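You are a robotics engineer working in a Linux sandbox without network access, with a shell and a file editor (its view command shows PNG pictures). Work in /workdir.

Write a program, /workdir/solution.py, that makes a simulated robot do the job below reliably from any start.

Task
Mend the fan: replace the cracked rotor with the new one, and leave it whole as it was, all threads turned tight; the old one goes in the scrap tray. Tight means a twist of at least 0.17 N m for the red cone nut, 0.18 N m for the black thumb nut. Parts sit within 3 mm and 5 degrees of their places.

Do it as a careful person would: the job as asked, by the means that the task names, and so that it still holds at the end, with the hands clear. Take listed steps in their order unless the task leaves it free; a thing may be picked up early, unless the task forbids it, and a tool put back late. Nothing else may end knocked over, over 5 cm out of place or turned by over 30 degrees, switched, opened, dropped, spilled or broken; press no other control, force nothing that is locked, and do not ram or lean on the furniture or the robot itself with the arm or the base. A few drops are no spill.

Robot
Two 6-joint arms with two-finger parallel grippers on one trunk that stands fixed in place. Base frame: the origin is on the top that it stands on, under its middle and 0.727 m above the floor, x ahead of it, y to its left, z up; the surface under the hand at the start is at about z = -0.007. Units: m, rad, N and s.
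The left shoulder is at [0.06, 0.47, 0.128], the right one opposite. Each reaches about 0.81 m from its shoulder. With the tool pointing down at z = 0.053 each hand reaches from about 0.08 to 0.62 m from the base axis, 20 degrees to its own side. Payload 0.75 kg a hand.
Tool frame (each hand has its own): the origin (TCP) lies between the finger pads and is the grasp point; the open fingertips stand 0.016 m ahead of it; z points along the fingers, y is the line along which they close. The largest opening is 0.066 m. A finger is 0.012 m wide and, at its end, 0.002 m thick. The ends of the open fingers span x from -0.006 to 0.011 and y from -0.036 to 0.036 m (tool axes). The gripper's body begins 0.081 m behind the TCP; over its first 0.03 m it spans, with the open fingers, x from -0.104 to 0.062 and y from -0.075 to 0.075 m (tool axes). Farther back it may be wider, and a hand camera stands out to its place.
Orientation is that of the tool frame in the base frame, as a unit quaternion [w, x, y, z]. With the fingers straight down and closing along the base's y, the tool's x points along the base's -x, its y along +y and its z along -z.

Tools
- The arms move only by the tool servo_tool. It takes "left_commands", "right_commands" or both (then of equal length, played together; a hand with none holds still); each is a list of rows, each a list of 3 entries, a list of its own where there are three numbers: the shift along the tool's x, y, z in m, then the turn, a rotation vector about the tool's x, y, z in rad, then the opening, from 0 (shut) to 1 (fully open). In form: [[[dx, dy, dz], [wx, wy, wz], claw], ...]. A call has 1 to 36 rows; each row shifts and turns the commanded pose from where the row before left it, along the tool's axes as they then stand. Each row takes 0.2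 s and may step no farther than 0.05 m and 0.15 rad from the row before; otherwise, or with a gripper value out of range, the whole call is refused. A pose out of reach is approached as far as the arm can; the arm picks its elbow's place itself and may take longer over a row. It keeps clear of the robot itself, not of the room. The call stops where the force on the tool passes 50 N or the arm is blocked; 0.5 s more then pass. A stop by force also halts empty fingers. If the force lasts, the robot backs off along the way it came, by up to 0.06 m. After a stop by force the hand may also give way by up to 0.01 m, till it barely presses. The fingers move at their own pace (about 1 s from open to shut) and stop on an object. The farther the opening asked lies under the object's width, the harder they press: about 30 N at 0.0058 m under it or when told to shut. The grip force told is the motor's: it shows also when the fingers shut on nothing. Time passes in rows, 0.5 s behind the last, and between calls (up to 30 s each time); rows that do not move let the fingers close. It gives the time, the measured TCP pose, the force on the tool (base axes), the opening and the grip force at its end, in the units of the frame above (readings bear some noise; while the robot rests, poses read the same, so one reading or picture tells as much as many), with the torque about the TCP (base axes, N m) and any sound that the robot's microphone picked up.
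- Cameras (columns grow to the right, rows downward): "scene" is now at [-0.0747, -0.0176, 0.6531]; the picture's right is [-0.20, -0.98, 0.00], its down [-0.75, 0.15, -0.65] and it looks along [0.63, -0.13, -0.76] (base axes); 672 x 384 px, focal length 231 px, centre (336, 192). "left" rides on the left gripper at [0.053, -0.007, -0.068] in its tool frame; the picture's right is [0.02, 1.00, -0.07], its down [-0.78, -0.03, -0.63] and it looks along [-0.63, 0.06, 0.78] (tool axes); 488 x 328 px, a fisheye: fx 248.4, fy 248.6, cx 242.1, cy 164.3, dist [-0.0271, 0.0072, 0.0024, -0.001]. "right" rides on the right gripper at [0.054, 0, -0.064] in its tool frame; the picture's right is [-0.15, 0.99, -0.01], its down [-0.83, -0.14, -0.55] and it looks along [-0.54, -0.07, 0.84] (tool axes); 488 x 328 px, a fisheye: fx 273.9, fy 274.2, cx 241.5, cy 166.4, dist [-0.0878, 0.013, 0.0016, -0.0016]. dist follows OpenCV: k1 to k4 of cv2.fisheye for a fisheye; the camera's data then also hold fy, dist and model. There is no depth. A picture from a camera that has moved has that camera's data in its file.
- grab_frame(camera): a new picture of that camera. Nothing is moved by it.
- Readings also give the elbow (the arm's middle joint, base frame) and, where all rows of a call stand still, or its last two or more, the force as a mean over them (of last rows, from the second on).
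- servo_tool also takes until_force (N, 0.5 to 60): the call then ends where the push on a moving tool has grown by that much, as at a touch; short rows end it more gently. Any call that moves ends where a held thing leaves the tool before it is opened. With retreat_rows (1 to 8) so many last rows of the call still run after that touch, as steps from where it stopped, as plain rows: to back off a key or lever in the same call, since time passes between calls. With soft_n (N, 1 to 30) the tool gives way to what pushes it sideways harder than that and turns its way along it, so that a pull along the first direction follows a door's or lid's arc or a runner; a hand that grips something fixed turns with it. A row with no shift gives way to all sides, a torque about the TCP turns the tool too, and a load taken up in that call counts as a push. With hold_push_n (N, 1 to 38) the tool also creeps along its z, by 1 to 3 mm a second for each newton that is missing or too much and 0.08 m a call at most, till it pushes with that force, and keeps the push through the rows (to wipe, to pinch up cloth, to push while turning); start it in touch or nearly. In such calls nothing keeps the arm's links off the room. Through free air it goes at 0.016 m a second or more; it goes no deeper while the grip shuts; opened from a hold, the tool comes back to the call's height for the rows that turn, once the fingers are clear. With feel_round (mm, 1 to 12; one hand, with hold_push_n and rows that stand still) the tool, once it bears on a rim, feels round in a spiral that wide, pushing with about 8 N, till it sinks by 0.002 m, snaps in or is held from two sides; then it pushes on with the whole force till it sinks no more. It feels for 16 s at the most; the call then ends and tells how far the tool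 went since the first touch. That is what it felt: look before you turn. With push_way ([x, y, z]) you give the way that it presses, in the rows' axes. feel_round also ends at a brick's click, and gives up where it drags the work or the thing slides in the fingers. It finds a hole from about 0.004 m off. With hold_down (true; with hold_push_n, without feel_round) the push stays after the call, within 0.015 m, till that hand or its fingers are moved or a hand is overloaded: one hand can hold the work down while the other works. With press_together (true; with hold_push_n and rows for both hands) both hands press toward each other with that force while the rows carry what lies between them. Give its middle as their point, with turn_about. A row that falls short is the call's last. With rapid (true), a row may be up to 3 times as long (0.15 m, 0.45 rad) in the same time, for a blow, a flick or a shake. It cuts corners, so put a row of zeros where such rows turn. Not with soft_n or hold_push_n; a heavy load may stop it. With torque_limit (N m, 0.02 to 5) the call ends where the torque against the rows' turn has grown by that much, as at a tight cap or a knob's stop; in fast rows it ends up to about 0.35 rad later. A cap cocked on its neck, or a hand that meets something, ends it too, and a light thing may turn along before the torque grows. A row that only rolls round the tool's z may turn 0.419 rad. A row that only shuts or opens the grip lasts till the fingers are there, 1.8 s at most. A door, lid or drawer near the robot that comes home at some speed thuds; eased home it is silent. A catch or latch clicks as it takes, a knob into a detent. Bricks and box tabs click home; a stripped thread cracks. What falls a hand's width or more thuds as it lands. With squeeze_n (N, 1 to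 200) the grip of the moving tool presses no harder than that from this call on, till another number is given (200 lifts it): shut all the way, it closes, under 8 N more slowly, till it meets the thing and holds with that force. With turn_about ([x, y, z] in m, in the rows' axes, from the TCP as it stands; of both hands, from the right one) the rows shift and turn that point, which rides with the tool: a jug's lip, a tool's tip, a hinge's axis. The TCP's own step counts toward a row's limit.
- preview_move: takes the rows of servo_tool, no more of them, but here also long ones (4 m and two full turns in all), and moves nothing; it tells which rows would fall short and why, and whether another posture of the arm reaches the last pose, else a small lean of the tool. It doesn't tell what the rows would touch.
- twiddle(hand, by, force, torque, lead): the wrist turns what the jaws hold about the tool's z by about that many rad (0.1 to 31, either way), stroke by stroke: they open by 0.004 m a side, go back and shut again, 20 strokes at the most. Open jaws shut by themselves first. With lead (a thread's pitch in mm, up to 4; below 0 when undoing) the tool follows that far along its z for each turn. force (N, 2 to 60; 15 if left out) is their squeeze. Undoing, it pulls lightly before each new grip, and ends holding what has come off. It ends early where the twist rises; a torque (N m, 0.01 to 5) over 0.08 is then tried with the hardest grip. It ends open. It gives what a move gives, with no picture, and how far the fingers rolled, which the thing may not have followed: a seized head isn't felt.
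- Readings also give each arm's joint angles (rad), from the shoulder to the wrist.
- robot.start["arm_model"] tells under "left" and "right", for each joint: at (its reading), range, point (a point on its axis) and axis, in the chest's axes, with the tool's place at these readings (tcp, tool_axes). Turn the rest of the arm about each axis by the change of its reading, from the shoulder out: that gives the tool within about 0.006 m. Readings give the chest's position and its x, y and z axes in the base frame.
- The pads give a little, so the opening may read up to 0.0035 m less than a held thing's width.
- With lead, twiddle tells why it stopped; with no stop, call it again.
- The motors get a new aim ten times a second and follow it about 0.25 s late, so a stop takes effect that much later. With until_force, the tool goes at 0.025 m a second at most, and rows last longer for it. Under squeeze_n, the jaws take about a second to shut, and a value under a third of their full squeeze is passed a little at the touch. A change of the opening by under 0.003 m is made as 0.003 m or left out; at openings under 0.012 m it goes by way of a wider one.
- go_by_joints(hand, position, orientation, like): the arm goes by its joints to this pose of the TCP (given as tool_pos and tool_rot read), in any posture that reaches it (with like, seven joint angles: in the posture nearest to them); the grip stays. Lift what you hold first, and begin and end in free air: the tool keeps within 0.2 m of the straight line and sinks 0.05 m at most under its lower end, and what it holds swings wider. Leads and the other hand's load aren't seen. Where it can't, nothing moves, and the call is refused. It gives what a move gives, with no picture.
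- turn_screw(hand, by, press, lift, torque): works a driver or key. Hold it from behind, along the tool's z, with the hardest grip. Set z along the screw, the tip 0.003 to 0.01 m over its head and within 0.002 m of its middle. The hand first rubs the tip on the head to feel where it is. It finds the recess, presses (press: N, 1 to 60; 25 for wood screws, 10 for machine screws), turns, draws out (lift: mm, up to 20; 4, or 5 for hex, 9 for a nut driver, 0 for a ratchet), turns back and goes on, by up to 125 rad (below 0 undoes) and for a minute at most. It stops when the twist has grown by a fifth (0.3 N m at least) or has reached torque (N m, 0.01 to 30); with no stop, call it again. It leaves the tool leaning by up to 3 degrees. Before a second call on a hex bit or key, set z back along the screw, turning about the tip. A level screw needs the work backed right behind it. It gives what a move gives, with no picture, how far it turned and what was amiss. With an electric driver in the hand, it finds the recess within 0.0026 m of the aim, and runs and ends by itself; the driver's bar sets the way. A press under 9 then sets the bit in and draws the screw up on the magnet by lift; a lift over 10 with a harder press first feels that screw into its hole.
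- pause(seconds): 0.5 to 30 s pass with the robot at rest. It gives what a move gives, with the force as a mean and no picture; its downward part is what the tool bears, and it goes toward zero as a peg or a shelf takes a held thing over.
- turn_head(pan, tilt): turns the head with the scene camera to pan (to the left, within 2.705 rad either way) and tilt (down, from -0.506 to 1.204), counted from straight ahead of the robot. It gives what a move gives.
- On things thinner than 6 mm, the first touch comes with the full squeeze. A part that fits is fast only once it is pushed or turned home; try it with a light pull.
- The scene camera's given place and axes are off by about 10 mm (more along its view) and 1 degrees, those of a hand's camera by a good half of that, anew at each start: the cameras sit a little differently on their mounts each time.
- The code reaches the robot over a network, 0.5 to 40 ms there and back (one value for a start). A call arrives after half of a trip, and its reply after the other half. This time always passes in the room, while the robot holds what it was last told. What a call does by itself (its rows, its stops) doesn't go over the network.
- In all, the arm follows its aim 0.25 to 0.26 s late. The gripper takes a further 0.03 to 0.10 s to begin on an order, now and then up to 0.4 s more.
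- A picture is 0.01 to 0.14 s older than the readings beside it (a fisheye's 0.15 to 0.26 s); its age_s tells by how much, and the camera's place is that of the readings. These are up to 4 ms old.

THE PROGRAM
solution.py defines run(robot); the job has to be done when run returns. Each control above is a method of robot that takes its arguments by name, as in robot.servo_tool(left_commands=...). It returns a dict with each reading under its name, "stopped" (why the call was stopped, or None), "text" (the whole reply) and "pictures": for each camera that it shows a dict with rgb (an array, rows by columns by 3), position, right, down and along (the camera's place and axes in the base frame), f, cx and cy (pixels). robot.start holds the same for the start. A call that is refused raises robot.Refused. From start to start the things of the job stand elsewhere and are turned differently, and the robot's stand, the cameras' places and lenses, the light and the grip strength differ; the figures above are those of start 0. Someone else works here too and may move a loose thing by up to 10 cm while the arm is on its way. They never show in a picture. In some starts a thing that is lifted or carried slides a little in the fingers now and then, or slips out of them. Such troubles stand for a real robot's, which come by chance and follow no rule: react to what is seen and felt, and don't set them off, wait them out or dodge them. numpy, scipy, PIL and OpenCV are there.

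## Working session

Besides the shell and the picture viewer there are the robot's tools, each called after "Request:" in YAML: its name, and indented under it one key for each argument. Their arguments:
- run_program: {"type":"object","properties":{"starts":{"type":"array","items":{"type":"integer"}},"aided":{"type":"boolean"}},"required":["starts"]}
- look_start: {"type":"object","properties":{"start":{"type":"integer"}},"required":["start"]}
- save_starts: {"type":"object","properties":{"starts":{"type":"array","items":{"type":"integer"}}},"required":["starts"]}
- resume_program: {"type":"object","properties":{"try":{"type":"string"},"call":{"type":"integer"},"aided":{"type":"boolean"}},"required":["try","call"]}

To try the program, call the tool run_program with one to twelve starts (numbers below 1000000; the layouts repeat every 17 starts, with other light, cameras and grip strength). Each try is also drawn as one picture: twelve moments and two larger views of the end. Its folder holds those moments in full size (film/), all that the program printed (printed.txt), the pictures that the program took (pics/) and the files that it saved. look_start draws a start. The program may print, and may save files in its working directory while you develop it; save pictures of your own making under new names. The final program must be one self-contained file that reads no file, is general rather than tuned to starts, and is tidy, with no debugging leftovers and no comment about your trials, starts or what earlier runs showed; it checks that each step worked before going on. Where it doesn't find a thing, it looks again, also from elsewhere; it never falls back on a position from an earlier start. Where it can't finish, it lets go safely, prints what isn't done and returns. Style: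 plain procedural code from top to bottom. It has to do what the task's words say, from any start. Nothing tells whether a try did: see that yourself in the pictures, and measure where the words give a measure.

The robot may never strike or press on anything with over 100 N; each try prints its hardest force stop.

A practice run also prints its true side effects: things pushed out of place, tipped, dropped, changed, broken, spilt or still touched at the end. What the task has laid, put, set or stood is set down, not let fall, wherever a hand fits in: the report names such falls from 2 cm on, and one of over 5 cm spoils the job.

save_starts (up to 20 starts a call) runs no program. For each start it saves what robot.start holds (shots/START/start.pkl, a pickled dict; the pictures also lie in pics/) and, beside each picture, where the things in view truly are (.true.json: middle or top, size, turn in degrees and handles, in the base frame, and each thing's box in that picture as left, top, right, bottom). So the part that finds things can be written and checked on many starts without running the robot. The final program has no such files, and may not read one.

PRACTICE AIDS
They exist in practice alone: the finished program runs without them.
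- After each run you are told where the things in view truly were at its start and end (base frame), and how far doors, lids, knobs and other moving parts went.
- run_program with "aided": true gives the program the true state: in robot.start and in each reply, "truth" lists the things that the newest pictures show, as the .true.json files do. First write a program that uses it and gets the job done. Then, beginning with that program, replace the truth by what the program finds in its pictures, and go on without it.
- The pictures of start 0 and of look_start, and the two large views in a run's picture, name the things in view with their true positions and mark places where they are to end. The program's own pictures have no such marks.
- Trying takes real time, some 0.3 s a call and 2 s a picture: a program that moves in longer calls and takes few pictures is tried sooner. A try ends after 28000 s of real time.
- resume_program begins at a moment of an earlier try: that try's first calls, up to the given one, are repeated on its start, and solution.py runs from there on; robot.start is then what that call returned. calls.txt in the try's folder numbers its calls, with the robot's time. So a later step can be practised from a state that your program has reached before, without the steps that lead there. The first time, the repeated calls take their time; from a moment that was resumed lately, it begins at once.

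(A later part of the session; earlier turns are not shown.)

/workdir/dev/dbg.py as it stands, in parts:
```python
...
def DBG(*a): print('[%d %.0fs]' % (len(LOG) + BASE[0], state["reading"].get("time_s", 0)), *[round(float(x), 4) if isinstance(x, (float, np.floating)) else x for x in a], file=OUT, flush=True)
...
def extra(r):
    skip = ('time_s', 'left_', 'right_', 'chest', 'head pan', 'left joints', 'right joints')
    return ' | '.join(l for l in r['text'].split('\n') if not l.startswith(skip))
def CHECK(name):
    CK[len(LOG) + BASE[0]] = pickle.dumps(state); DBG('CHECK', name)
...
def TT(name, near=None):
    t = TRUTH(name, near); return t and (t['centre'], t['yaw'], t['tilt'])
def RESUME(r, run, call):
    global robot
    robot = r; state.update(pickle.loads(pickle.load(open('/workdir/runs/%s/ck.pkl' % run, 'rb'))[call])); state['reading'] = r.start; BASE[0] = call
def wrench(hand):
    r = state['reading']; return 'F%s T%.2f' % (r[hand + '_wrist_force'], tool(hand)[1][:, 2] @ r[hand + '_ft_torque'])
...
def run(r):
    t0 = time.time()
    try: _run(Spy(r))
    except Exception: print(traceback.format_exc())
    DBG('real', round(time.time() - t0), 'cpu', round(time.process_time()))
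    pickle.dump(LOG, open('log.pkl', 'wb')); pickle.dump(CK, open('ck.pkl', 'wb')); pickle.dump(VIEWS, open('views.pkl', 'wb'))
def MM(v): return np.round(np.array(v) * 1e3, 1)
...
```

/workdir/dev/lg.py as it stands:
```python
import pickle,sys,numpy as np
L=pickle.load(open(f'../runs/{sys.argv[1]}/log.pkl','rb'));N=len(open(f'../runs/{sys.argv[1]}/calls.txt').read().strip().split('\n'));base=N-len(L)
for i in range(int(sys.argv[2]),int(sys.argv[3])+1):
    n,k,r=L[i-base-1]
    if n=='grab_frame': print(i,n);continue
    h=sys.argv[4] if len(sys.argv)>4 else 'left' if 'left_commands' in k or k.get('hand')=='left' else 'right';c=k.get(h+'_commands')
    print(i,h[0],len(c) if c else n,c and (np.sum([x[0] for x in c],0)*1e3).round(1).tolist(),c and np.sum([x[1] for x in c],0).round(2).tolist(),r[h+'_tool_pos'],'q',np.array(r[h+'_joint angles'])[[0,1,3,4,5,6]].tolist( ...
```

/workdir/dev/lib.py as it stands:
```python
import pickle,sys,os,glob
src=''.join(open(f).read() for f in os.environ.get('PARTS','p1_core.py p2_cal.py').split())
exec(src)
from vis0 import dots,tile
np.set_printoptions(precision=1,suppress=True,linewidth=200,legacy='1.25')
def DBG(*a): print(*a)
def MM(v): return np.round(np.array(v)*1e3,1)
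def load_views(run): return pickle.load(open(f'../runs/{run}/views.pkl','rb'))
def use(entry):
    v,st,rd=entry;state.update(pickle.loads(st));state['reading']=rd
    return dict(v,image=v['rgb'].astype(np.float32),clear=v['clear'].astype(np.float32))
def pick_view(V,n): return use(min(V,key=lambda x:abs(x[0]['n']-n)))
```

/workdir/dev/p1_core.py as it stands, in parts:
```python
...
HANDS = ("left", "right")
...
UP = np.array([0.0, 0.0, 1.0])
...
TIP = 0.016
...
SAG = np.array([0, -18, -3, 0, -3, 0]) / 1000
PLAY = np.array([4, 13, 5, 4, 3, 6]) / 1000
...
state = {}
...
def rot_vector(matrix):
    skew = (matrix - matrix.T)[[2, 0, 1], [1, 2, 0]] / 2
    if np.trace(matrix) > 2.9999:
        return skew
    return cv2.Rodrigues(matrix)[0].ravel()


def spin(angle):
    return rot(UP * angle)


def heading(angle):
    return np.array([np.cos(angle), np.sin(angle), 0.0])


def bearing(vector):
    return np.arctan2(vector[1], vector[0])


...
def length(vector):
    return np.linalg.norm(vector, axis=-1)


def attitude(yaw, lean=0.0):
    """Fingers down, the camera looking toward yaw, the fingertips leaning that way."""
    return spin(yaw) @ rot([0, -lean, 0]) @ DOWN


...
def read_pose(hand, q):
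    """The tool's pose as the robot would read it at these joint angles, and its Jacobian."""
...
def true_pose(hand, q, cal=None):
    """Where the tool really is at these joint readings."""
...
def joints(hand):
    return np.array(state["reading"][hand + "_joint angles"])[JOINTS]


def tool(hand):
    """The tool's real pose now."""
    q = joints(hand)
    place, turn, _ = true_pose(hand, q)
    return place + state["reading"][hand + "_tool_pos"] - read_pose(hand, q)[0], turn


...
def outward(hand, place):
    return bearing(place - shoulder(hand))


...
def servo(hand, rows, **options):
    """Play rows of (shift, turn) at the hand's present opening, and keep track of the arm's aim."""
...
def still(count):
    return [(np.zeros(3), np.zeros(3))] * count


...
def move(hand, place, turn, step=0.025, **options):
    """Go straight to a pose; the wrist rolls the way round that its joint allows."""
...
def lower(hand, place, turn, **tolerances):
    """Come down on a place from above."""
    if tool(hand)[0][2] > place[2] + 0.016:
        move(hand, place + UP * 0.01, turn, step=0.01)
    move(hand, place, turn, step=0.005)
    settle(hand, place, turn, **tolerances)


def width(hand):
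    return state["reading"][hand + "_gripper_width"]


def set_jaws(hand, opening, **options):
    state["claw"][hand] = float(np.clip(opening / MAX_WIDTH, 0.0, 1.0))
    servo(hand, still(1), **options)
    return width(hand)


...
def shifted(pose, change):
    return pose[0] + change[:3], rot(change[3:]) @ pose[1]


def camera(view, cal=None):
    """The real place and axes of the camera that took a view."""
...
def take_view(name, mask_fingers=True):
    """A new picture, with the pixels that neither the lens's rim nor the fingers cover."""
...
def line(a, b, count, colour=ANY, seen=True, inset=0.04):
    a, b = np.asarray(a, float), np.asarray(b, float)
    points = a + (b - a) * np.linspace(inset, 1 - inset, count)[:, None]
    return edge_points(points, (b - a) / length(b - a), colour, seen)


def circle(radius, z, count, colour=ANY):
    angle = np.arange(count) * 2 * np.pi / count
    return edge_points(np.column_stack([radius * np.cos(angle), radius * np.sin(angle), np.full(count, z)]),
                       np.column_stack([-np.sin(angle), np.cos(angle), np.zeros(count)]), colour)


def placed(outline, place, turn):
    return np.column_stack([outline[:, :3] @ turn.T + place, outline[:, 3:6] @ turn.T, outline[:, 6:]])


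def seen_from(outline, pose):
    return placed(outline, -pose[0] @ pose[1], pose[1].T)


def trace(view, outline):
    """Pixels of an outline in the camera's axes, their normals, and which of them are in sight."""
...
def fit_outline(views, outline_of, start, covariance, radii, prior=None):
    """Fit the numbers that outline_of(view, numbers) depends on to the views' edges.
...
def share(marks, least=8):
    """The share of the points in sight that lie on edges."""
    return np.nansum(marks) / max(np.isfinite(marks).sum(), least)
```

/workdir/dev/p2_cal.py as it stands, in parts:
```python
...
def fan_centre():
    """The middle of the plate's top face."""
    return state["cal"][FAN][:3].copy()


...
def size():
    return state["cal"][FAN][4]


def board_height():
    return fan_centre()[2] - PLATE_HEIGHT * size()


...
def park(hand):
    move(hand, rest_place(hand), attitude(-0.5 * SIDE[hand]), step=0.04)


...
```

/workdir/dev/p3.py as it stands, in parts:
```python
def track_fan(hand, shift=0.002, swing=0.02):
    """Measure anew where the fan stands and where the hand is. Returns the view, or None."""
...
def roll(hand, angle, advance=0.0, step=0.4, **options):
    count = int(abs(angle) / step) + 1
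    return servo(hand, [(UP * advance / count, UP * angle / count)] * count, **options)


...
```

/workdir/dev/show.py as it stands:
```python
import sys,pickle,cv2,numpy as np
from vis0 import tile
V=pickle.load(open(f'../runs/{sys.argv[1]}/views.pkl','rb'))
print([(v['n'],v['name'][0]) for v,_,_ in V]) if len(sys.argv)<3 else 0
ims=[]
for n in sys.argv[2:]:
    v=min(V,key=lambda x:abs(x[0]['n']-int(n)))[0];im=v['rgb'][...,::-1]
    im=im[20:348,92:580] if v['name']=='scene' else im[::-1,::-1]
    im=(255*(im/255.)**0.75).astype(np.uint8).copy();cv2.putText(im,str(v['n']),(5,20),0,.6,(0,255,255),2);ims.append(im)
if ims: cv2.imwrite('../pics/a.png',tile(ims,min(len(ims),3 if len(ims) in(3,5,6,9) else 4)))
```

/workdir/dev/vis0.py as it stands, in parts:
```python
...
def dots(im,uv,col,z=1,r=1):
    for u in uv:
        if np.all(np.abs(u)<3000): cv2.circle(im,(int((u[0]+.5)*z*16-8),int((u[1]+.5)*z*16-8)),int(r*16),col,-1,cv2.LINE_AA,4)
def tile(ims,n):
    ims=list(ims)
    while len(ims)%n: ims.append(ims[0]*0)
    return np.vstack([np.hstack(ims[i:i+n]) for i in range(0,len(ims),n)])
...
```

View /workdir/pics/a.png

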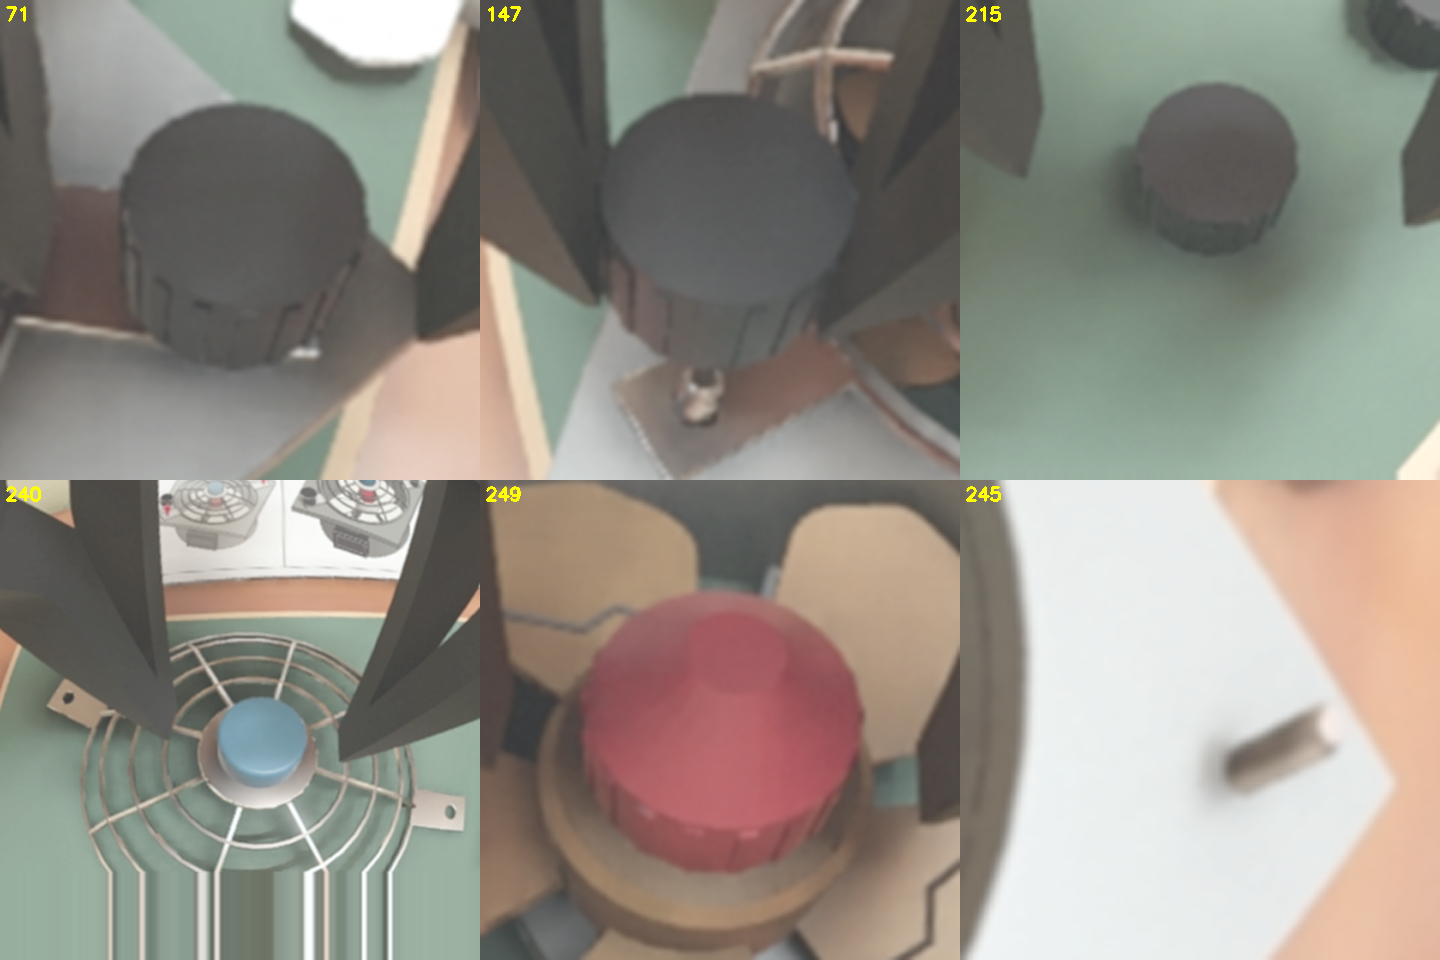

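```bash
cd /workdir/dev; cat > an9.py <<'E'
from lib import *
np.set_printoptions(precision=2)
def drum(eye, radius, low, high, count=40):
    foot, top = circle(radius, low, count), circle(radius, high, count)
    foot[:, 9] = ((eye - foot[:, :3])[:, :2] * foot[:, :2]).sum(1) > 0
    half = np.arccos(min(1.0, radius / length(eye[:2])))
    sides = [line(p + UP * low, p + UP * high, 5, seen=half > 0.3, inset=0.15) for p in (heading(bearing(eye) + half) * radius, heading(bearing(eye) - half) * radius)]
    return np.vstack([top, foot] + sides)
V=load_views('007_start9')+load_views('008_start9')
ims=[]
def go(ns,name,d0,build,dz):
    vs=[pick_view(V,n) for n in ns];k=size()
    t=min([t for t in vs[0]['truth'] if t['name']==name],key=lambda t:length(t['centre']-true_pose('left',vs[-1]['joints'])[0]))
    c=np.array(t['centre'])-UP*dz*k
    def ol(v,x):
        pose=camera(v);o=build((pose[0]-x[:3])/k,x[3:]);o[:,:3]*=k
        return seen_from(placed(o,x[:3],np.eye(3)),pose)
    x,C,m=fit_outline(vs,ol,np.r_[c,d0],np.diag(np.r_[.002,.002,.002,[.002]*len(d0)]**2),(8,5,3,2,2))
    print(name,ns,MM(x[:3]-c),'z rel plate',MM((x[2]-fan_centre()[2])/k),(x[3:]*1e3),np.sqrt(np.diag(C))*1e3,[round(share(a),2) for a in m])
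    v=vs[-1];im=cv2.resize(v['rgb'][...,::-1],None,fx=4,fy=4,interpolation=cv2.INTER_CUBIC);im=(255*(im/255.)**.65).astype(np.uint8);px,_,s=trace(v,ol(v,x));dots(im,px[m[-1]==1],(0,255,0),4,1.5);dots(im,px[m[-1]==0],(0,0,255),4,1.5)
    ims.append(cv2.getRectSubPix(im,(520,520),tuple(map(float,px.mean(0)*4)))[::-1,::-1])
go([53,63,71],'black thumb nut',[.012,.016],lambda e,d:drum(e,d[0],0,d[1]),.008)
go([243,245,249],'red cone nut',[.0145,.012,.005,.0225,.019,.008],lambda e,d:np.vstack([drum(e,d[0],0,d[1]),circle(d[2],d[3],16),drum(e,d[4],-d[5],0)]),.01125)
go([27,29,33,35,38],'wire guard',[.0155,.02,.039,.024],lambda e,d:np.vstack([drum(e,d[0],d[1],d[2]),circle(d[3],d[1],40)]),.02)
cv2.imwrite('../pics/a.png',tile(ims,3))
E
python3 an9.py
```

```text
black thumb nut [53, 63, 71] [-0.   1.7 -0.1] z rel plate 3.7 [12.49 15.76] [0.14 0.23 0.53 0.07 0.29] [0.84, 0.7, 0.73]
red cone nut [243, 245, 249] [ 0.4  1.1 -1.6] z rel plate -14.6 [15.23 13.38  5.02 22.7  21.14  3.52] [0.16 0.25 0.65 0.09 0.23 0.05 0.25 0.12 0.47] [0.73, 0.75, 0.63]
wire guard [27, 29, 33, 35, 38] [-1.   0.9  1.9] z rel plate 0.9 [15.48 22.39 38.39 23.43] [0.12 0.14 1.15 0.05 1.19 1.18 0.07] [0.75, 0.66, 0.72, 0.76, 0.68]
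```

View /workdir/pics/a.png

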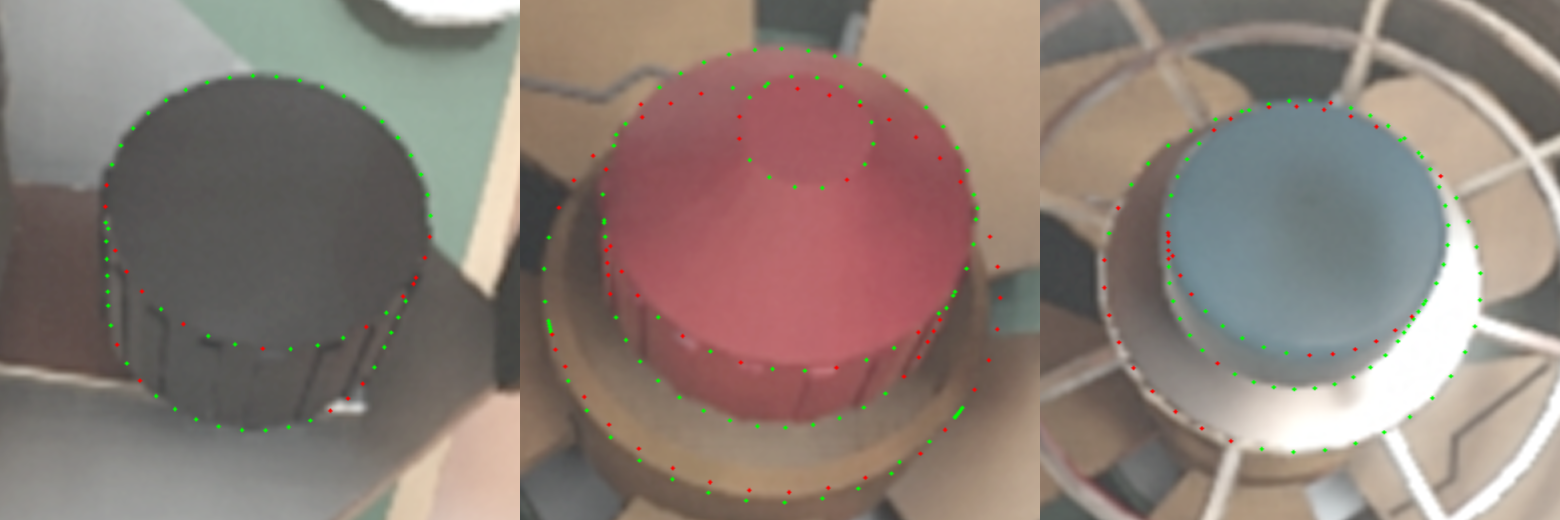

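```bash
cd /workdir/dev; cat > p4_parts.py <<'E'
# ---------------------------------------------------------------- seeing the parts
# A part's pose is the middle of its underside and its axes.

def drum(eye, radius, low, high, count=36):
    """The outline of an upright cylinder as seen from the eye."""
    foot = circle(radius, low, count)
    foot[:, 9] = ((eye - foot[:, :3])[:, :2] * foot[:, :2]).sum(1) > 0
    half = np.arccos(min(1.0, radius / (length(eye[:2]) + 1e-9)))
    flanks = [heading(bearing(eye) + side * half) * radius for side in (1, -1)]
    return np.vstack([circle(radius, high, count), foot]
                     + [line(at + UP * low, at + UP * high, 4, seen=half > 0.3, inset=0.2) for at in flanks])


def part_outline(kind, eye):
    if kind == "thumb nut":
        return drum(eye, 0.0125, 0.0, 0.0158)
    if kind == "cone nut":
        return np.vstack([drum(eye, 0.0152, 0.0, 0.0133), circle(0.005, 0.0226, 12)])


def fit_part(views, kind, pose, shift, tilt=0.01, swing=0.001, radii=(8, 5, 3, 2)):
    """The pose of a part that is known to within this shift, tilt and swing, and how well it fits."""
    def outline_of(view, change):
        eye, (place, turn) = camera(view), shifted(pose, change)
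        outline = part_outline(kind, (eye[0] - place) @ turn / size())
        return seen_from(placed(outline, place, turn * size()), eye)

    spread = np.r_[np.broadcast_to(shift, 3), tilt, tilt, swing]
    change, _, marks = fit_outline(views, outline_of, np.zeros(6), np.diag(spread ** 2), radii)
    FIT(views, kind, outline_of, change, marks)
    return shifted(pose, change), share(np.hstack(marks), 24)


E
cat >> dbg.py <<'E'
FITS = []
def FIT(views, kind, outline_of, change, marks):
    DBG('fit', kind, views[-1]['n'], MM(change), round(share(np.hstack(marks), 24), 2))
    FITS.append((views[-1]['n'], kind, trace(views[-1], outline_of(views[-1], change))[0], marks[-1]))
E
sed -i "s/pickle.dump(VIEWS, open('views.pkl', 'wb'))/pickle.dump(VIEWS, open('views.pkl', 'wb')); pickle.dump(FITS, open('fits.pkl', 'wb'))/" dbg.py
cat > x7.py <<'E'
def run(r):
    RESUME(r,'008_start9',250);h='left';k=size()
    state['lag']={x:SAG+np.outer([-1,1],PLAY) for x in HANDS};state['aim']={x:read_pose(x,joints(x)+SAG)[:2] for x in HANDS}
    def sync(h):
        g,G=state['aim'][h];v=rot_vector(G);a=length(v)
        state['reading']=r.go_by_joints(hand=h,position=[float(x) for x in g],orientation=[float(x) for x in np.r_[np.cos(a/2),np.sin(a/2)*v/a]])
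    p,R=tool(h);R=attitude(outward(h,p));set_jaws(h,0.05);move(h,p+UP*0.04,R,learn=0);sync(h);move(h,p+UP*0.05,R);move(h,p+UP*0.03,R)
    nut=(fan_centre()-UP*0.0138*k,np.eye(3));z0=nut[0][2];up=UP*(0.005+TIP)
    S=attitude(outward(h,p)-2.8)
    for i in range(12):
        roll(h,joints(h)[5]+2.8);servo(h,still(1))
        nut,ql=fit_part([take_view(h)],'cone nut',(nut[0],np.eye(3)),[.002,.002,.0007],0.002);DBG(MM(nut[0]-fan_centre()),MM(tool(h)[0]-nut[0]-up),TT('red cone nut'))
        (lower if i==0 else settle)(h,nut[0]+up,S,within=0.001,height=0.0015)
        w=set_jaws(h,0);rr=roll(h,-5.6,-0.001);DBG('turned',w,MM(tool(h)[0]-nut[0]-up),wrench(h),extra(rr));nut=(nut[0]+UP*0.001,0)
        if i>=3:
            a,A=tool(h);move(h,a+UP*0.012,A,step=0.006,learn=0);DBG('pull',MM(tool(h)[0]-a),wrench(h))
            if tool(h)[0][2]-a[2]>0.007: break
            move(h,a,A,learn=0)
        set_jaws(h,0.05)
    a,A=tool(h);move(h,a+UP*0.02,A);move(h,p+UP*0.05,R,rest=1);take_view(h);DBG(TT('red cone nut'),width(h));CHECK('red off')
    g=np.r_[0.22,0.16,board_height()+up[2]];G=attitude(outward(h,g))
    move(h,p+UP*0.07,R);move(h,np.r_[g[:2],0.15],G);lower(h,g+UP*0.002,G,within=.003);move(h,g-UP*0.003,G,learn=0);DBG(MM(tool(h)[0]-g),wrench(h));set_jaws(h,0.05)
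    move(h,g+UP*0.04,G,rest=1);take_view(h);DBG(g,TT('red cone nut'));move(h,np.r_[g[:2],0.165],G);park(h)
    h='right';a,A=tool(h);move(h,a+UP*0.07,A,learn=0);DBG(MM(tool(h)[0]-a),joints(h));set_jaws(h,0.06)
    R=attitude(outward(h,p));move(h,p+UP*0.09,R,learn=0);sync(h);move(h,p+UP*0.06,R,rest=1);track_fan(h)
    c=fan_centre()+UP*(-0.0138*k-0.007+TIP)
    move(h,c+UP*0.025,R,rest=1);track_fan(h)
    lower(h,c,R);take_view(h);DBG(MM(tool(h)[0]-c),wrench(h));CHECK('at rotor');DBG(set_jaws(h,0),MM(tool(h)[0]-c))
    for i in range(6):
        move(h,tool(h)[0]+UP*0.01,R,learn=0);DBG('lift',MM(tool(h)[0]-c),wrench(h),width(h))
    servo(h,still(1));take_view(h);DBG(TT('cracked rotor'),TT('exhaust fan frame'));CHECK('rotor up')
    t=np.r_[0.359,-0.265,board_height()+(0.004+0.024)*k-0.007+TIP];T=attitude(outward(h,t))
    move(h,np.r_[c[:2],0.16],R);move(h,np.r_[t[:2],0.16],T,rest=1);take_view(h);lower(h,t+UP*0.002,T,within=.003);move(h,t-UP*0.003,T,learn=0);DBG(MM(tool(h)[0]-t),wrench(h));set_jaws(h,0.066)
    move(h,t+UP*0.06,T,rest=1);take_view(h);move(h,t+UP*0.14,spin(1)@T,rest=1);take_view(h);move(h,t+UP*0.14,spin(-1)@T,rest=1);take_view(h);DBG(TT('cracked rotor'),TT('scrap tray'))
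    move(h,np.r_[c[:2],0.16],R,rest=1);track_fan(h);move(h,c+UP*0.03,R,rest=1);track_fan(h);move(h,c,R,rest=1);take_view(h);move(h,c,spin(1.5)@R,rest=1);take_view(h);move(h,np.r_[c[:2],0.16],R)
    n=np.r_[0.172,-0.177,t[2]];N=attitude(outward(h,n))
    for z,s in((0.13,0),(0.09,-1.2),(0.06,1.2),(0.03,0)): move(h,n+UP*z,spin(s)@N,rest=1);take_view(h)
    DBG(TT('new rotor'));CHECK('over new')
E
cat p1_core.py p2_cal.py p3.py p4_parts.py x7.py dbg.py > ../solution.py
```

```text
(no output)
```

Request:
resume_program:
  try: "008_start9"
  call: 250
  aided: true

```text
start 9: the program ran to its end; ended at 447 s after 82 calls; force stops 0; side effects: the hand isn't clear of vent cone; vent cone was turned back after it was tightened; picture: runs/011_start9/film.png
truly, at the start (base frame, m): exhaust fan frame middle [0.352, 0.068, 0.043], turned -34.0 degrees; new rotor middle [0.172, -0.177, 0.014], turned -88.0 degrees; wire guard middle [0.352, 0.068, 0.087], turned -34.0 degrees; red cone nut middle [0.352, 0.068, 0.067], turned -34.0 degrees; black thumb nut middle [0.253, 0.048, 0.08], turned -34.0 degrees; black thumb nut middle [0.451, 0.088, 0.08], turned -34.0 degrees; cracked rotor middle [0.354, 0.067, 0.044], turned -34.0 degrees; scrap tray top [0.359, -0.265, 0.006], turned 80.0 degrees; scrap tray middle [0.359, -0.265, 0.013], turned -100.0 degrees; fan repair board middle [0.313, 0.024, -0.002], turned -88.0 degrees; exhaust fan leaflet middle [0.594, 0.144, 0.12], turned -85.0 degrees
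truly, at the end (base frame, m): exhaust fan frame middle [0.295, 0.036, 0.043], turned -32.0 degrees; new rotor middle [0.172, -0.177, 0.014], turned -88.0 degrees; wire guard middle [0.352, 0.267, 0.021], turned 23.0 degrees; red cone nut middle [0.295, 0.036, 0.071], turned -29.0 degrees; black thumb nut middle [0.218, 0.221, 0.01], turned -99.0 degrees; black thumb nut middle [0.221, 0.278, 0.01], turned -105.0 degrees; cracked rotor middle [0.297, 0.035, 0.044], turned -40.0 degrees; scrap tray top [0.359, -0.265, 0.006], turned 80.0 degrees; fan repair board middle [0.312, 0.024, -0.002], turned -88.0 degrees; scrap tray middle [0.359, -0.265, 0.013], turned -100.0 degrees; exhaust fan leaflet middle [0.594, 0.144, 0.12], turned -85.0 degrees
Traceback (most recent call last):
  File "solution.py", line 775, in run
    try: _run(Spy(r))
         ~~~~^^^^^^^^
  File "solution.py", line 725, in run
    move(h,tool(h)[0]+UP*0.01,R,learn=0);DBG('lift',MM(tool(h)[0]-c),wrench(h),width(h))
    ~~~~^^^^^^^^^^^^^^^^^^^^^^^^^^^^^^^^
  File "solution.py", line 239, in move
    follow(hand, path[1:], **options)
    ~~~~~~^^^^^^^^^^^^^^^^^^^^^^^^^^^
  File "solution.py", line 220, in follow
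    raise Trouble("the %s arm met something on its way" % hand)
<run_path>.Trouble: the right arm met something on its way
```

```bash
cd /workdir; cat runs/011_start9/dbg.txt | sed 's/  */ /g' | cut -c1-200; cd dev; python3 lg.py 011_start9 329 332; python3 show.py 011_start9
```

```text
[258 341s] fit cone nut 258 [-0.1 -0.1 -0.3 0.1 -0.1 0. ] 0.89
[258 341s] [ -0.1 -0.1 -13.5] [-0.2 0.3 29.3] ([0.296, 0.017, 0.067], -29.0, 0)
[262 349s] turned 0.0274 [-13.7 -2. -0.1] F[-5.3, 2.7, 5.0] T0.09 
[266 354s] fit cone nut 266 [-1.1 -0.9 0.5 0. -0.2 -0. ] 0.16
[266 354s] [ -1.2 -1. -12. ] [-0.5 1.3 -0.7] ([0.282, 0.014, 0.067], -118.0, 0)
[269 360s] turned 0.0265 [-4.3 -4.2 -0.2] F[0.3, -3.8, 0.1] T0.11 
[273 365s] fit cone nut 273 [-0.8 -0. -0.1 0.1 -0.1 -0. ] 0.21
[273 365s] [ -2. -1. -11.2] [2.3 0.6 0.1] ([0.29, 0.018, 0.068], -176.0, 0)
[277 371s] turned 0.0269 [-0.8 -1.7 -0.1] F[0.8, -1.0, -0.1] T0.06 
[281 376s] fit cone nut 281 [-1.3 2.4 -0.3 -0.1 -0.1 -0. ] 0.76
[281 376s] [ -3.2 1.4 -10.5] [ 2.2 -1.1 -0.5] ([0.293, 0.019, 0.069], 144.0, 0)
[285 383s] turned 0.0275 [-0.1 -0.2 1.7] F[-0.9, 1.3, 0.2] T0.07 
[286 384s] pull [-2.9 2.6 3.8] F[-1.8, 4.8, -10.3] T-0.08
[291 390s] fit cone nut 291 [0.7 0.8 0.5 0. 0.2 0. ] 0.29
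[291 390s] [-2.5 2.2 -9. ] [-0.3 0.8 0.9] ([0.291, 0.025, 0.07], 105.0, 0)
[293 395s] turned 0.0269 [ 0.4 -2.2 1.3] F[1.8, -1.9, 0.3] T0.12 
[294 396s] pull [-1.9 2.4 2.1] F[-3.0, 4.2, -11.9] T0.03
[299 403s] fit cone nut 299 [-0.1 0.9 -0.1 -0.1 0.3 0. ] 0.29
[299 403s] [-2.6 3.1 -8.1] [-0.3 -2.3 0.2] ([0.291, 0.029, 0.071], -32.0, 0)
[302 406s] turned 0.0239 [13.1 3. 1.6] F[1.1, -3.2, 0.4] T-0.04 stopped in row 3 (left hand): the held thing left the tool; the commanded pose is now the measured one
[303 408s] pull [-0.6 1. 10.3] F[-1.2, 1.1, -0.6] T-0.02
[306 413s] ([0.289, 0.03, 0.071], -25.0, 0) 0.0
[306 413s] CHECK red off
[311 422s] [-1. 0.5 -0.5] F[-0.3, -0.5, 1.1] T-0.05
[314 425s] [0.22 0.16 0.0238] ([0.293, 0.031, 0.071], -28.0, 0)
[317 430s] [-0.8 -6.1 30.9] [ 0.997 0.04 2.211 0.157 -0.016 1.424]
[322 437s] track right 0.1842 14.0 0.9552 [ 3.4 2.6 -0. 25.6 0.4] [ 0.2 -0.3 0.1]
[324 438s] track right 0.1045 7.0 1.0 [ 1.7 5.6 -0.2 8.7 0.8] [ 0.1 -0.5 0.2]
[329 443s] [ 0.2 -0.3 -0.5] F[-2.7, -3.7, -0.9] T0.06
[329 443s] CHECK at rotor
[330 444s] 0.0314 [-9.1 1.1 -0.5]
[331 446s] lift [-10.2 0.3 3.6] F[1.5, 4.2, -1.2] T0.01 0.0307
[332 447s] real 246 cpu 1
329 grab_frame
330 r 1 [0.0, 0.0, 0.0] [0.0, 0.0, 0.0] [0.2855, 0.0233, 0.0634] q [1.154, 0.737, 0.993, -0.03, 1.41, 0.038] F [-4.9, -5.6, 3.7] 0.02 w 0.0314 
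331 r 3 [2.6, 8.7, -10.5] [-0.0, -0.0, 0.0] [0.2844, 0.0225, 0.0676] q [1.155, 0.726, 0.997, -0.037, 1.415, 0.056] F [1.5, 4.2, -1.2] -0.01 w 0.0307 
332 r 3 [1.2, 0.4, -4.2] [-0.0, -0.0, 0.0] [0.2837, 0.0194, 0.068] q [1.155, 0.726, 0.997, -0.037, 1.429, 0.056] F [0.5, 2.0, -0.3] 0.01 w 0.0 stopped in row 2 (right hand): the held thing left the tool; the commanded pose is now the measured one
[(258, 'l'), (266, 'l'), (273, 'l'), (281, 'l'), (291, 'l'), (299, 'l'), (306, 'l'), (314, 'l'), (322, 'r'), (324, 'r'), (329, 'r')]
```

```bash
cd /workdir/dev; python3 lg.py 011_start9 259 303 | cut -c1-170; python3 show.py 011_start9 258 266 273 281 291 299
```

```text
259 l 4 [0.6, -0.7, 20.7] [0.0, 0.0, 0.04] [0.2947, 0.0195, 0.0853] q [1.08, 0.59, 1.182, 0.026, 1.382, -2.843] F [0.1, -0.9, -0.5] 0.03 w 0.0503 
260 l 4 [0.3, -0.1, 9.3] [-0.0, 0.0, -0.0] [0.295, 0.0181, 0.077] q [1.08, 0.593, 1.203, 0.028, 1.346, -2.841] F [2.6, -5.0, 1.8] 0.0 w 0.0503 
261 l 1 [0.0, 0.0, 0.0] [0.0, 0.0, 0.0] [0.2944, 0.0193, 0.0765] q [1.08, 0.593, 1.204, 0.028, 1.351, -2.841] F [1.2, -2.5, -0.3] -0.03 w 0.0274 
262 l 14 [0.0, 0.0, -1.0] [0.0, 0.0, -5.6] [0.2814, 0.0166, 0.0773] q [1.101, 0.592, 1.204, 0.04, 1.37, 2.744] F [-5.3, 2.7, 5.0] -0.09 w 0.0274 
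263 l 1 [0.0, 0.0, 0.0] [0.0, 0.0, 0.0] [0.292, 0.0178, 0.0774] q [1.084, 0.592, 1.204, 0.031, 1.351, 2.758] F [1.1, -2.3, -0.1] 0.0 w 0.0506 
264 l 14 [0.0, 0.0, 0.0] [0.0, 0.0, 5.56] [0.2936, 0.019, 0.0781] q [1.082, 0.592, 1.203, 0.026, 1.354, -2.786] F [-1.2, 2.1, -0.7] 0.09 w 0.0504 
265 l 1 [0.0, 0.0, 0.0] [0.0, 0.0, 0.0] [0.2936, 0.0191, 0.0781] q [1.082, 0.592, 1.203, 0.026, 1.354, -2.791] F [-2.3, 3.5, -1.0] 0.12 w 0.0504 
266 grab_frame
267 l 3 [-0.2, 1.3, 0.3] [-0.0, 0.0, 0.04] [0.2943, 0.0175, 0.078] q [1.082, 0.592, 1.203, 0.026, 1.346, -2.831] F [1.1, -1.7, -0.5] 0.08 w 0.0504 
268 l 1 [0.0, 0.0, 0.0] [0.0, 0.0, 0.0] [0.2853, 0.0124, 0.0784] q [1.101, 0.592, 1.201, 0.03, 1.346, -2.833] F [-2.8, -1.1, -0.4] 0.05 w 0.0265 
269 l 14 [0.0, 0.0, -1.0] [0.0, 0.0, -5.6] [0.2898, 0.0136, 0.0786] q [1.093, 0.59, 1.204, 0.03, 1.339, 2.747] F [0.3, -3.8, 0.1] -0.11 w 0.0261 
270 l 1 [0.0, 0.0, 0.0] [0.0, 0.0, 0.0] [0.2917, 0.0184, 0.0788] q [1.086, 0.59, 1.203, 0.028, 1.356, 2.756] F [-3.1, 4.9, -1.9] -0.04 w 0.05 
271 l 14 [0.0, 0.0, 0.0] [0.0, 0.0, 5.56] [0.2956, 0.0184, 0.0797] q [1.08, 0.59, 1.201, 0.026, 1.351, -2.782] F [1.2, -2.6, -0.1] 0.03 w 0.05 
272 l 1 [0.0, 0.0, 0.0] [0.0, 0.0, 0.0] [0.2956, 0.0184, 0.0797] q [1.08, 0.59, 1.201, 0.026, 1.351, -2.793] F [0.1, 0.8, -1.0] 0.05 w 0.05 
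273 grab_frame
274 l 3 [-1.2, 0.7, -0.2] [-0.0, -0.0, 0.05] [0.2943, 0.019, 0.0793] q [1.08, 0.59, 1.201, 0.03, 1.354, -2.843] F [-0.4, 1.5, -1.0] -0.02 w 0.05 
275 l 3 [0.5, 0.5, -0.4] [-0.0, 0.0, -0.0] [0.2937, 0.018, 0.0794] q [1.082, 0.59, 1.201, 0.03, 1.353, -2.843] F [0.6, -1.8, -0.7] -0.01 w 0.05 
276 l 1 [0.0, 0.0, 0.0] [0.0, 0.0, 0.0] [0.2923, 0.0168, 0.0793] q [1.084, 0.59, 1.201, 0.033, 1.349, -2.843] F [-0.3, -0.9, 0.4] 0.05 w 0.0269 
277 l 14 [0.0, 0.0, -1.0] [0.0, 0.0, -5.6] [0.2925, 0.0161, 0.0796] q [1.084, 0.59, 1.201, 0.035, 1.347, 2.745] F [0.8, -1.0, -0.1] -0.06 w 0.0269 
278 l 1 [0.0, 0.0, 0.0] [0.0, 0.0, 0.0] [0.2918, 0.0177, 0.0796] q [1.084, 0.59, 1.201, 0.035, 1.356, 2.756] F [0.2, 0.3, -0.3] -0.03 w 0.05 
279 l 14 [0.0, 0.0, 0.0] [0.0, 0.0, 5.56] [0.2944, 0.0191, 0.0798] q [1.08, 0.59, 1.199, 0.03, 1.356, -2.789] F [1.5, -2.1, -0.5] 0.07 w 0.05 
280 l 1 [0.0, 0.0, 0.0] [0.0, 0.0, 0.0] [0.2943, 0.0191, 0.0798] q [1.08, 0.59, 1.199, 0.03, 1.356, -2.793] F [0.9, -0.4, 0.0] 0.05 w 0.05 
281 grab_frame
282 l 3 [-2.4, -0.7, 0.4] [0.0, -0.01, 0.04] [0.2912, 0.0209, 0.08] q [1.08, 0.59, 1.199, 0.037, 1.374, -2.84] F [-1.5, 2.4, -1.0] 0.05 w 0.05 
283 l 3 [-0.3, -0.4, -0.1] [0.0, -0.0, 0.0] [0.2924, 0.0207, 0.0814] q [1.082, 0.588, 1.196, 0.031, 1.375, -2.843] F [-1.1, 2.7, -1.1] -0.05 w 0.05 
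284 l 1 [0.0, 0.0, 0.0] [0.0, 0.0, 0.0] [0.2922, 0.0203, 0.0814] q [1.082, 0.59, 1.196, 0.031, 1.374, -2.843] F [0.8, -1.2, -0.2] 0.01 w 0.0275 
285 l 14 [0.0, 0.0, -1.0] [0.0, 0.0, -5.6] [0.2919, 0.02, 0.0821] q [1.08, 0.588, 1.194, 0.035, 1.375, 2.745] F [-0.9, 1.3, 0.2] -0.07 w 0.0275 
286 l 4 [0.1, 0.9, -13.1] [-0.0, 0.0, 0.01] [0.2889, 0.0226, 0.0859] q [1.084, 0.588, 1.182, 0.035, 1.408, 2.754] F [-1.8, 4.8, -10.3] 0.08 w 0.0275 
287 l 3 [0.0, -0.5, 12.0] [0.0, -0.0, -0.0] [0.2908, 0.0253, 0.0828] q [1.079, 0.588, 1.192, 0.035, 1.403, 2.744] F [-0.7, 3.0, 3.8] -0.05 w 0.0275 
288 l 1 [0.0, 0.0, 0.0] [0.0, 0.0, 0.0] [0.2933, 0.0214, 0.0826] q [1.079, 0.588, 1.194, 0.031, 1.381, 2.744] F [-0.9, 1.5, 0.3] -0.1 w 0.0505 
289 l 14 [0.0, 0.0, 0.0] [0.0, 0.0, 5.54] [0.2928, 0.021, 0.0826] q [1.079, 0.588, 1.194, 0.035, 1.379, -2.791] F [-1.0, 1.2, -2.3] 0.07 w 0.0505 
290 l 1 [0.0, 0.0, 0.0] [0.0, 0.0, 0.0] [0.2924, 0.0217, 0.0828] q [1.079, 0.588, 1.194, 0.035, 1.382, -2.791] F [-1.5, 3.2, -1.2] 0.04 w 0.0505 
291 grab_frame
292 l 1 [0.0, 0.0, 0.0] [0.0, 0.0, 0.0] [0.294, 0.0233, 0.0828] q [1.075, 0.588, 1.194, 0.031, 1.386, -2.791] F [-0.5, 3.8, 0.4] 0.09 w 0.0269 
293 l 14 [0.0, 0.0, -1.0] [0.0, 0.0, -5.6] [0.2932, 0.0188, 0.0831] q [1.08, 0.586, 1.192, 0.035, 1.368, 2.789] F [1.8, -1.9, 0.3] -0.12 w 0.0259 
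294 l 4 [1.3, -0.6, -12.1] [0.0, 0.01, 0.01] [0.2913, 0.0212, 0.0852] q [1.08, 0.586, 1.185, 0.037, 1.393, 2.793] F [-3.0, 4.2, -11.9] -0.03 w 0.0257 
295 l 3 [-0.1, -0.4, 12.0] [0.0, -0.0, -0.0] [0.2916, 0.0224, 0.0837] q [1.08, 0.586, 1.192, 0.033, 1.389, 2.787] F [0.8, 0.7, 4.1] -0.04 w 0.0257 
296 l 1 [0.0, 0.0, 0.0] [0.0, 0.0, 0.0] [0.2933, 0.0186, 0.0839] q [1.08, 0.586, 1.192, 0.033, 1.37, 2.787] F [1.3, -2.3, 0.1] 0.0 w 0.0496 
297 l 14 [0.0, 0.0, 0.0] [0.0, 0.0, 5.59] [0.2924, 0.0194, 0.083] q [1.08, 0.586, 1.196, 0.037, 1.37, -2.786] F [-2.0, 3.3, -0.6] 0.04 w 0.0496 
298 l 1 [0.0, 0.0, 0.0] [0.0, 0.0, 0.0] [0.2923, 0.0196, 0.083] q [1.08, 0.586, 1.196, 0.037, 1.372, -2.791] F [-2.9, 3.7, -1.2] 0.08 w 0.0496 
299 grab_frame
300 l 3 [-2.7, -2.1, 0.8] [0.01, -0.01, 0.04] [0.2923, 0.0227, 0.0829] q [1.08, 0.586, 1.196, 0.028, 1.384, -2.838] F [-1.0, 1.1, 0.0] 0.03 w 0.0496 
301 l 1 [0.0, 0.0, 0.0] [0.0, 0.0, 0.0] [0.2969, 0.0238, 0.0828] q [1.073, 0.586, 1.196, 0.024, 1.379, -2.838] F [1.3, 0.0, -0.4] -0.04 w 0.0239 
302 l 14 [0.0, 0.0, -1.0] [0.0, 0.0, -5.6] [0.3057, 0.0249, 0.0843] q [1.061, 0.586, 1.19, 0.016, 1.37, -1.892] F [1.1, -3.2, 0.4] 0.04 w 0.0 stopped in row 3 (left hand)
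303 l 4 [0.3, -0.2, -12.2] [-0.0, -0.0, 0.0] [0.3051, 0.0259, 0.0946] q [1.061, 0.581, 1.164, 0.016, 1.41, -1.899] F [-1.2, 1.1, -0.6] 0.02 w 0.0 
```

View /workdir/pics/a.png

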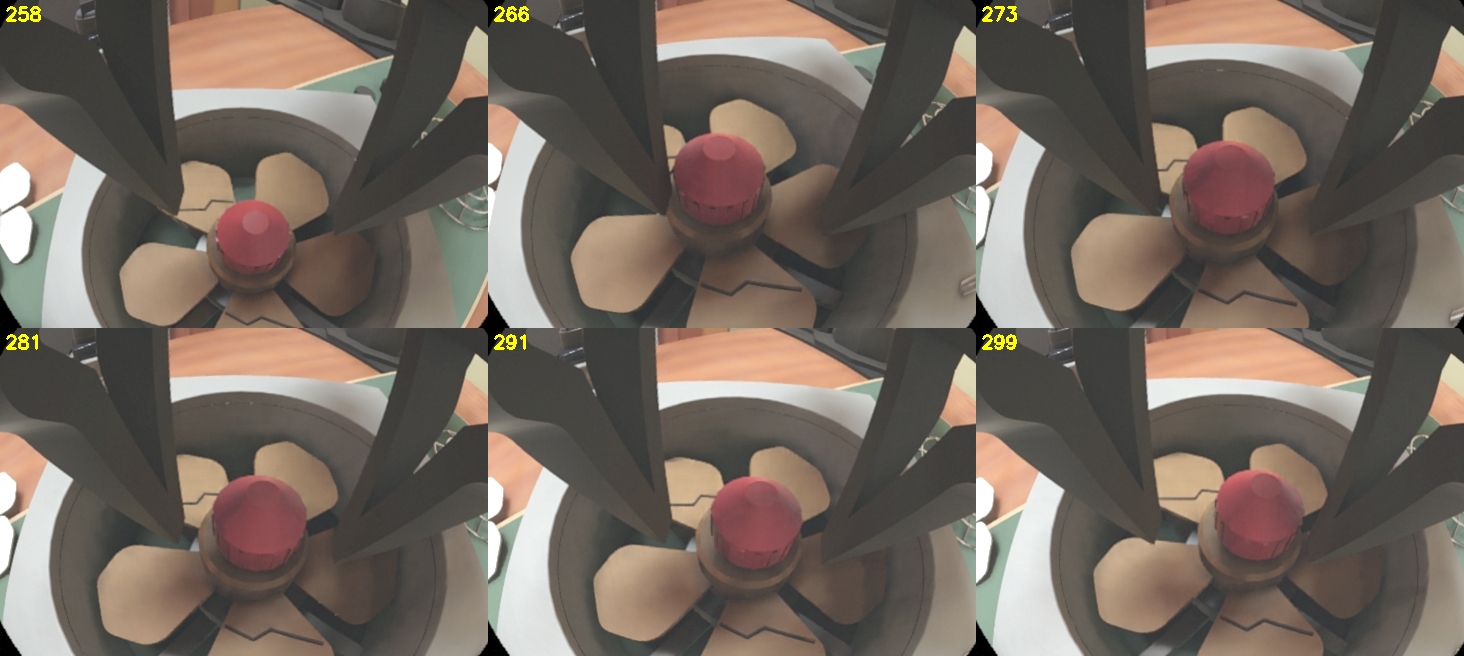

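```bash
cd /workdir/dev; python3 lg.py 011_start9 255 287 right | grep -v grab | cut -c1-150 | sed 's/servo_tool None None//'; ls ../runs/011_start9/film
```

```text
255 r  [0.3124, -0.0774, 0.0819] q [0.998, 0.134, 2.251, -0.01, -0.188, 1.583] F [-0.4, -0.4, 7.9] 0.01 w 0.0 
256 r  [0.3124, -0.0774, 0.0819] q [0.998, 0.134, 2.251, -0.01, -0.188, 1.583] F [-1.3, -0.9, 7.7] -0.02 w 0.0 
257 r  [0.3124, -0.0774, 0.0819] q [0.998, 0.134, 2.251, -0.01, -0.188, 1.583] F [-1.0, -0.6, 7.7] 0.01 w 0.0 
259 r  [0.3124, -0.0774, 0.0819] q [0.998, 0.134, 2.251, -0.01, -0.188, 1.583] F [-0.8, 1.7, 7.2] 0.01 w 0.0 
260 r  [0.3124, -0.0774, 0.0819] q [0.998, 0.134, 2.251, -0.01, -0.188, 1.583] F [-0.6, 0.0, 7.3] -0.01 w 0.0 
261 r  [0.3124, -0.0774, 0.0819] q [0.998, 0.134, 2.251, -0.01, -0.188, 1.583] F [-1.1, -1.3, 7.7] 0.04 w 0.0 
262 r  [0.3191, -0.0813, 0.0818] q [0.983, 0.136, 2.25, -0.005, -0.188, 1.592] F [0.5, -1.2, 8.5] -0.12 w 0.0 
263 r  [0.3188, -0.081, 0.0819] q [0.984, 0.136, 2.25, -0.007, -0.19, 1.588] F [0.4, -2.1, 7.3] -0.05 w 0.0 
264 r  [0.3184, -0.0807, 0.0818] q [0.984, 0.136, 2.251, -0.005, -0.19, 1.588] F [1.5, -2.3, 8.9] -0.02 w 0.0 
265 r  [0.3184, -0.0808, 0.0818] q [0.984, 0.136, 2.251, -0.005, -0.19, 1.587] F [1.4, -2.6, 6.5] -0.07 w 0.0 
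267 r  [0.3184, -0.0808, 0.0818] q [0.984, 0.136, 2.251, -0.005, -0.19, 1.587] F [1.4, -1.6, 8.6] -0.06 w 0.0 
268 r  [0.3183, -0.0807, 0.0818] q [0.984, 0.136, 2.251, -0.005, -0.19, 1.587] F [1.7, -1.4, 7.6] -0.1 w 0.0 
269 r  [0.3154, -0.079, 0.0818] q [0.991, 0.134, 2.25, -0.005, -0.188, 1.587] F [1.0, 1.2, 6.5] -0.08 w 0.0 
270 r  [0.3154, -0.079, 0.0818] q [0.991, 0.134, 2.25, -0.005, -0.188, 1.588] F [1.7, 0.4, 5.9] 0.0 w 0.0 
271 r  [0.315, -0.0789, 0.0818] q [0.993, 0.134, 2.251, -0.005, -0.188, 1.583] F [2.1, 1.2, 6.7] 0.02 w 0.0 
272 r  [0.315, -0.0789, 0.0818] q [0.993, 0.134, 2.251, -0.005, -0.188, 1.583] F [1.1, -0.4, 8.2] 0.03 w 0.0 
274 r  [0.315, -0.0789, 0.0818] q [0.993, 0.134, 2.251, -0.005, -0.188, 1.583] F [1.0, -0.3, 7.7] -0.04 w 0.0 
275 r  [0.315, -0.0789, 0.0818] q [0.993, 0.134, 2.251, -0.005, -0.188, 1.583] F [1.7, -0.7, 7.3] 0.03 w 0.0 
276 r  [0.315, -0.0789, 0.0818] q [0.993, 0.134, 2.251, -0.005, -0.188, 1.583] F [1.0, -0.2, 8.1] 0.02 w 0.0 
277 r  [0.3149, -0.0788, 0.0818] q [0.993, 0.134, 2.251, -0.009, -0.188, 1.588] F [0.6, 0.8, 7.4] -0.06 w 0.0 
278 r  [0.3149, -0.0788, 0.0818] q [0.993, 0.134, 2.251, -0.009, -0.188, 1.588] F [-0.3, 0.2, 7.1] -0.02 w 0.0 
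279 r  [0.3144, -0.0788, 0.0818] q [0.993, 0.134, 2.251, -0.01, -0.19, 1.585] F [-0.3, -0.2, 7.1] 0.04 w 0.0 
280 r  [0.3144, -0.0788, 0.0818] q [0.993, 0.134, 2.251, -0.01, -0.19, 1.585] F [-0.1, -0.5, 7.3] 0.04 w 0.0 
282 r  [0.3144, -0.0788, 0.0818] q [0.993, 0.134, 2.251, -0.01, -0.19, 1.585] F [-0.4, -0.3, 7.7] 0.03 w 0.0 
283 r  [0.3144, -0.0788, 0.0818] q [0.993, 0.134, 2.251, -0.01, -0.19, 1.585] F [-0.6, 0.3, 7.1] 0.01 w 0.0 
284 r  [0.3144, -0.0788, 0.0818] q [0.993, 0.134, 2.251, -0.01, -0.19, 1.585] F [0.8, -1.6, 7.2] 0.01 w 0.0 
285 r  [0.3147, -0.0789, 0.0817] q [0.993, 0.134, 2.251, -0.005, -0.19, 1.587] F [-0.5, -0.6, 7.9] 0.0 w 0.0 
286 r  [0.3132, -0.0783, 0.0809] q [0.997, 0.136, 2.251, -0.005, -0.188, 1.587] F [0.8, -1.2, 8.2] 0.03 w 0.0 
287 r  [0.3128, -0.0771, 0.0814] q [1.0, 0.136, 2.251, 0.0, -0.194, 1.585] F [0.2, -1.9, 10.2] 0.0 w 0.0 
00_332s.png
01_353s.png
02_353s.png
03_372s.png
04_372s.png
05_395s.png
06_395s.png
07_416s.png
08_416s.png
09_438s.png
10_438s.png
11_447s.png
```

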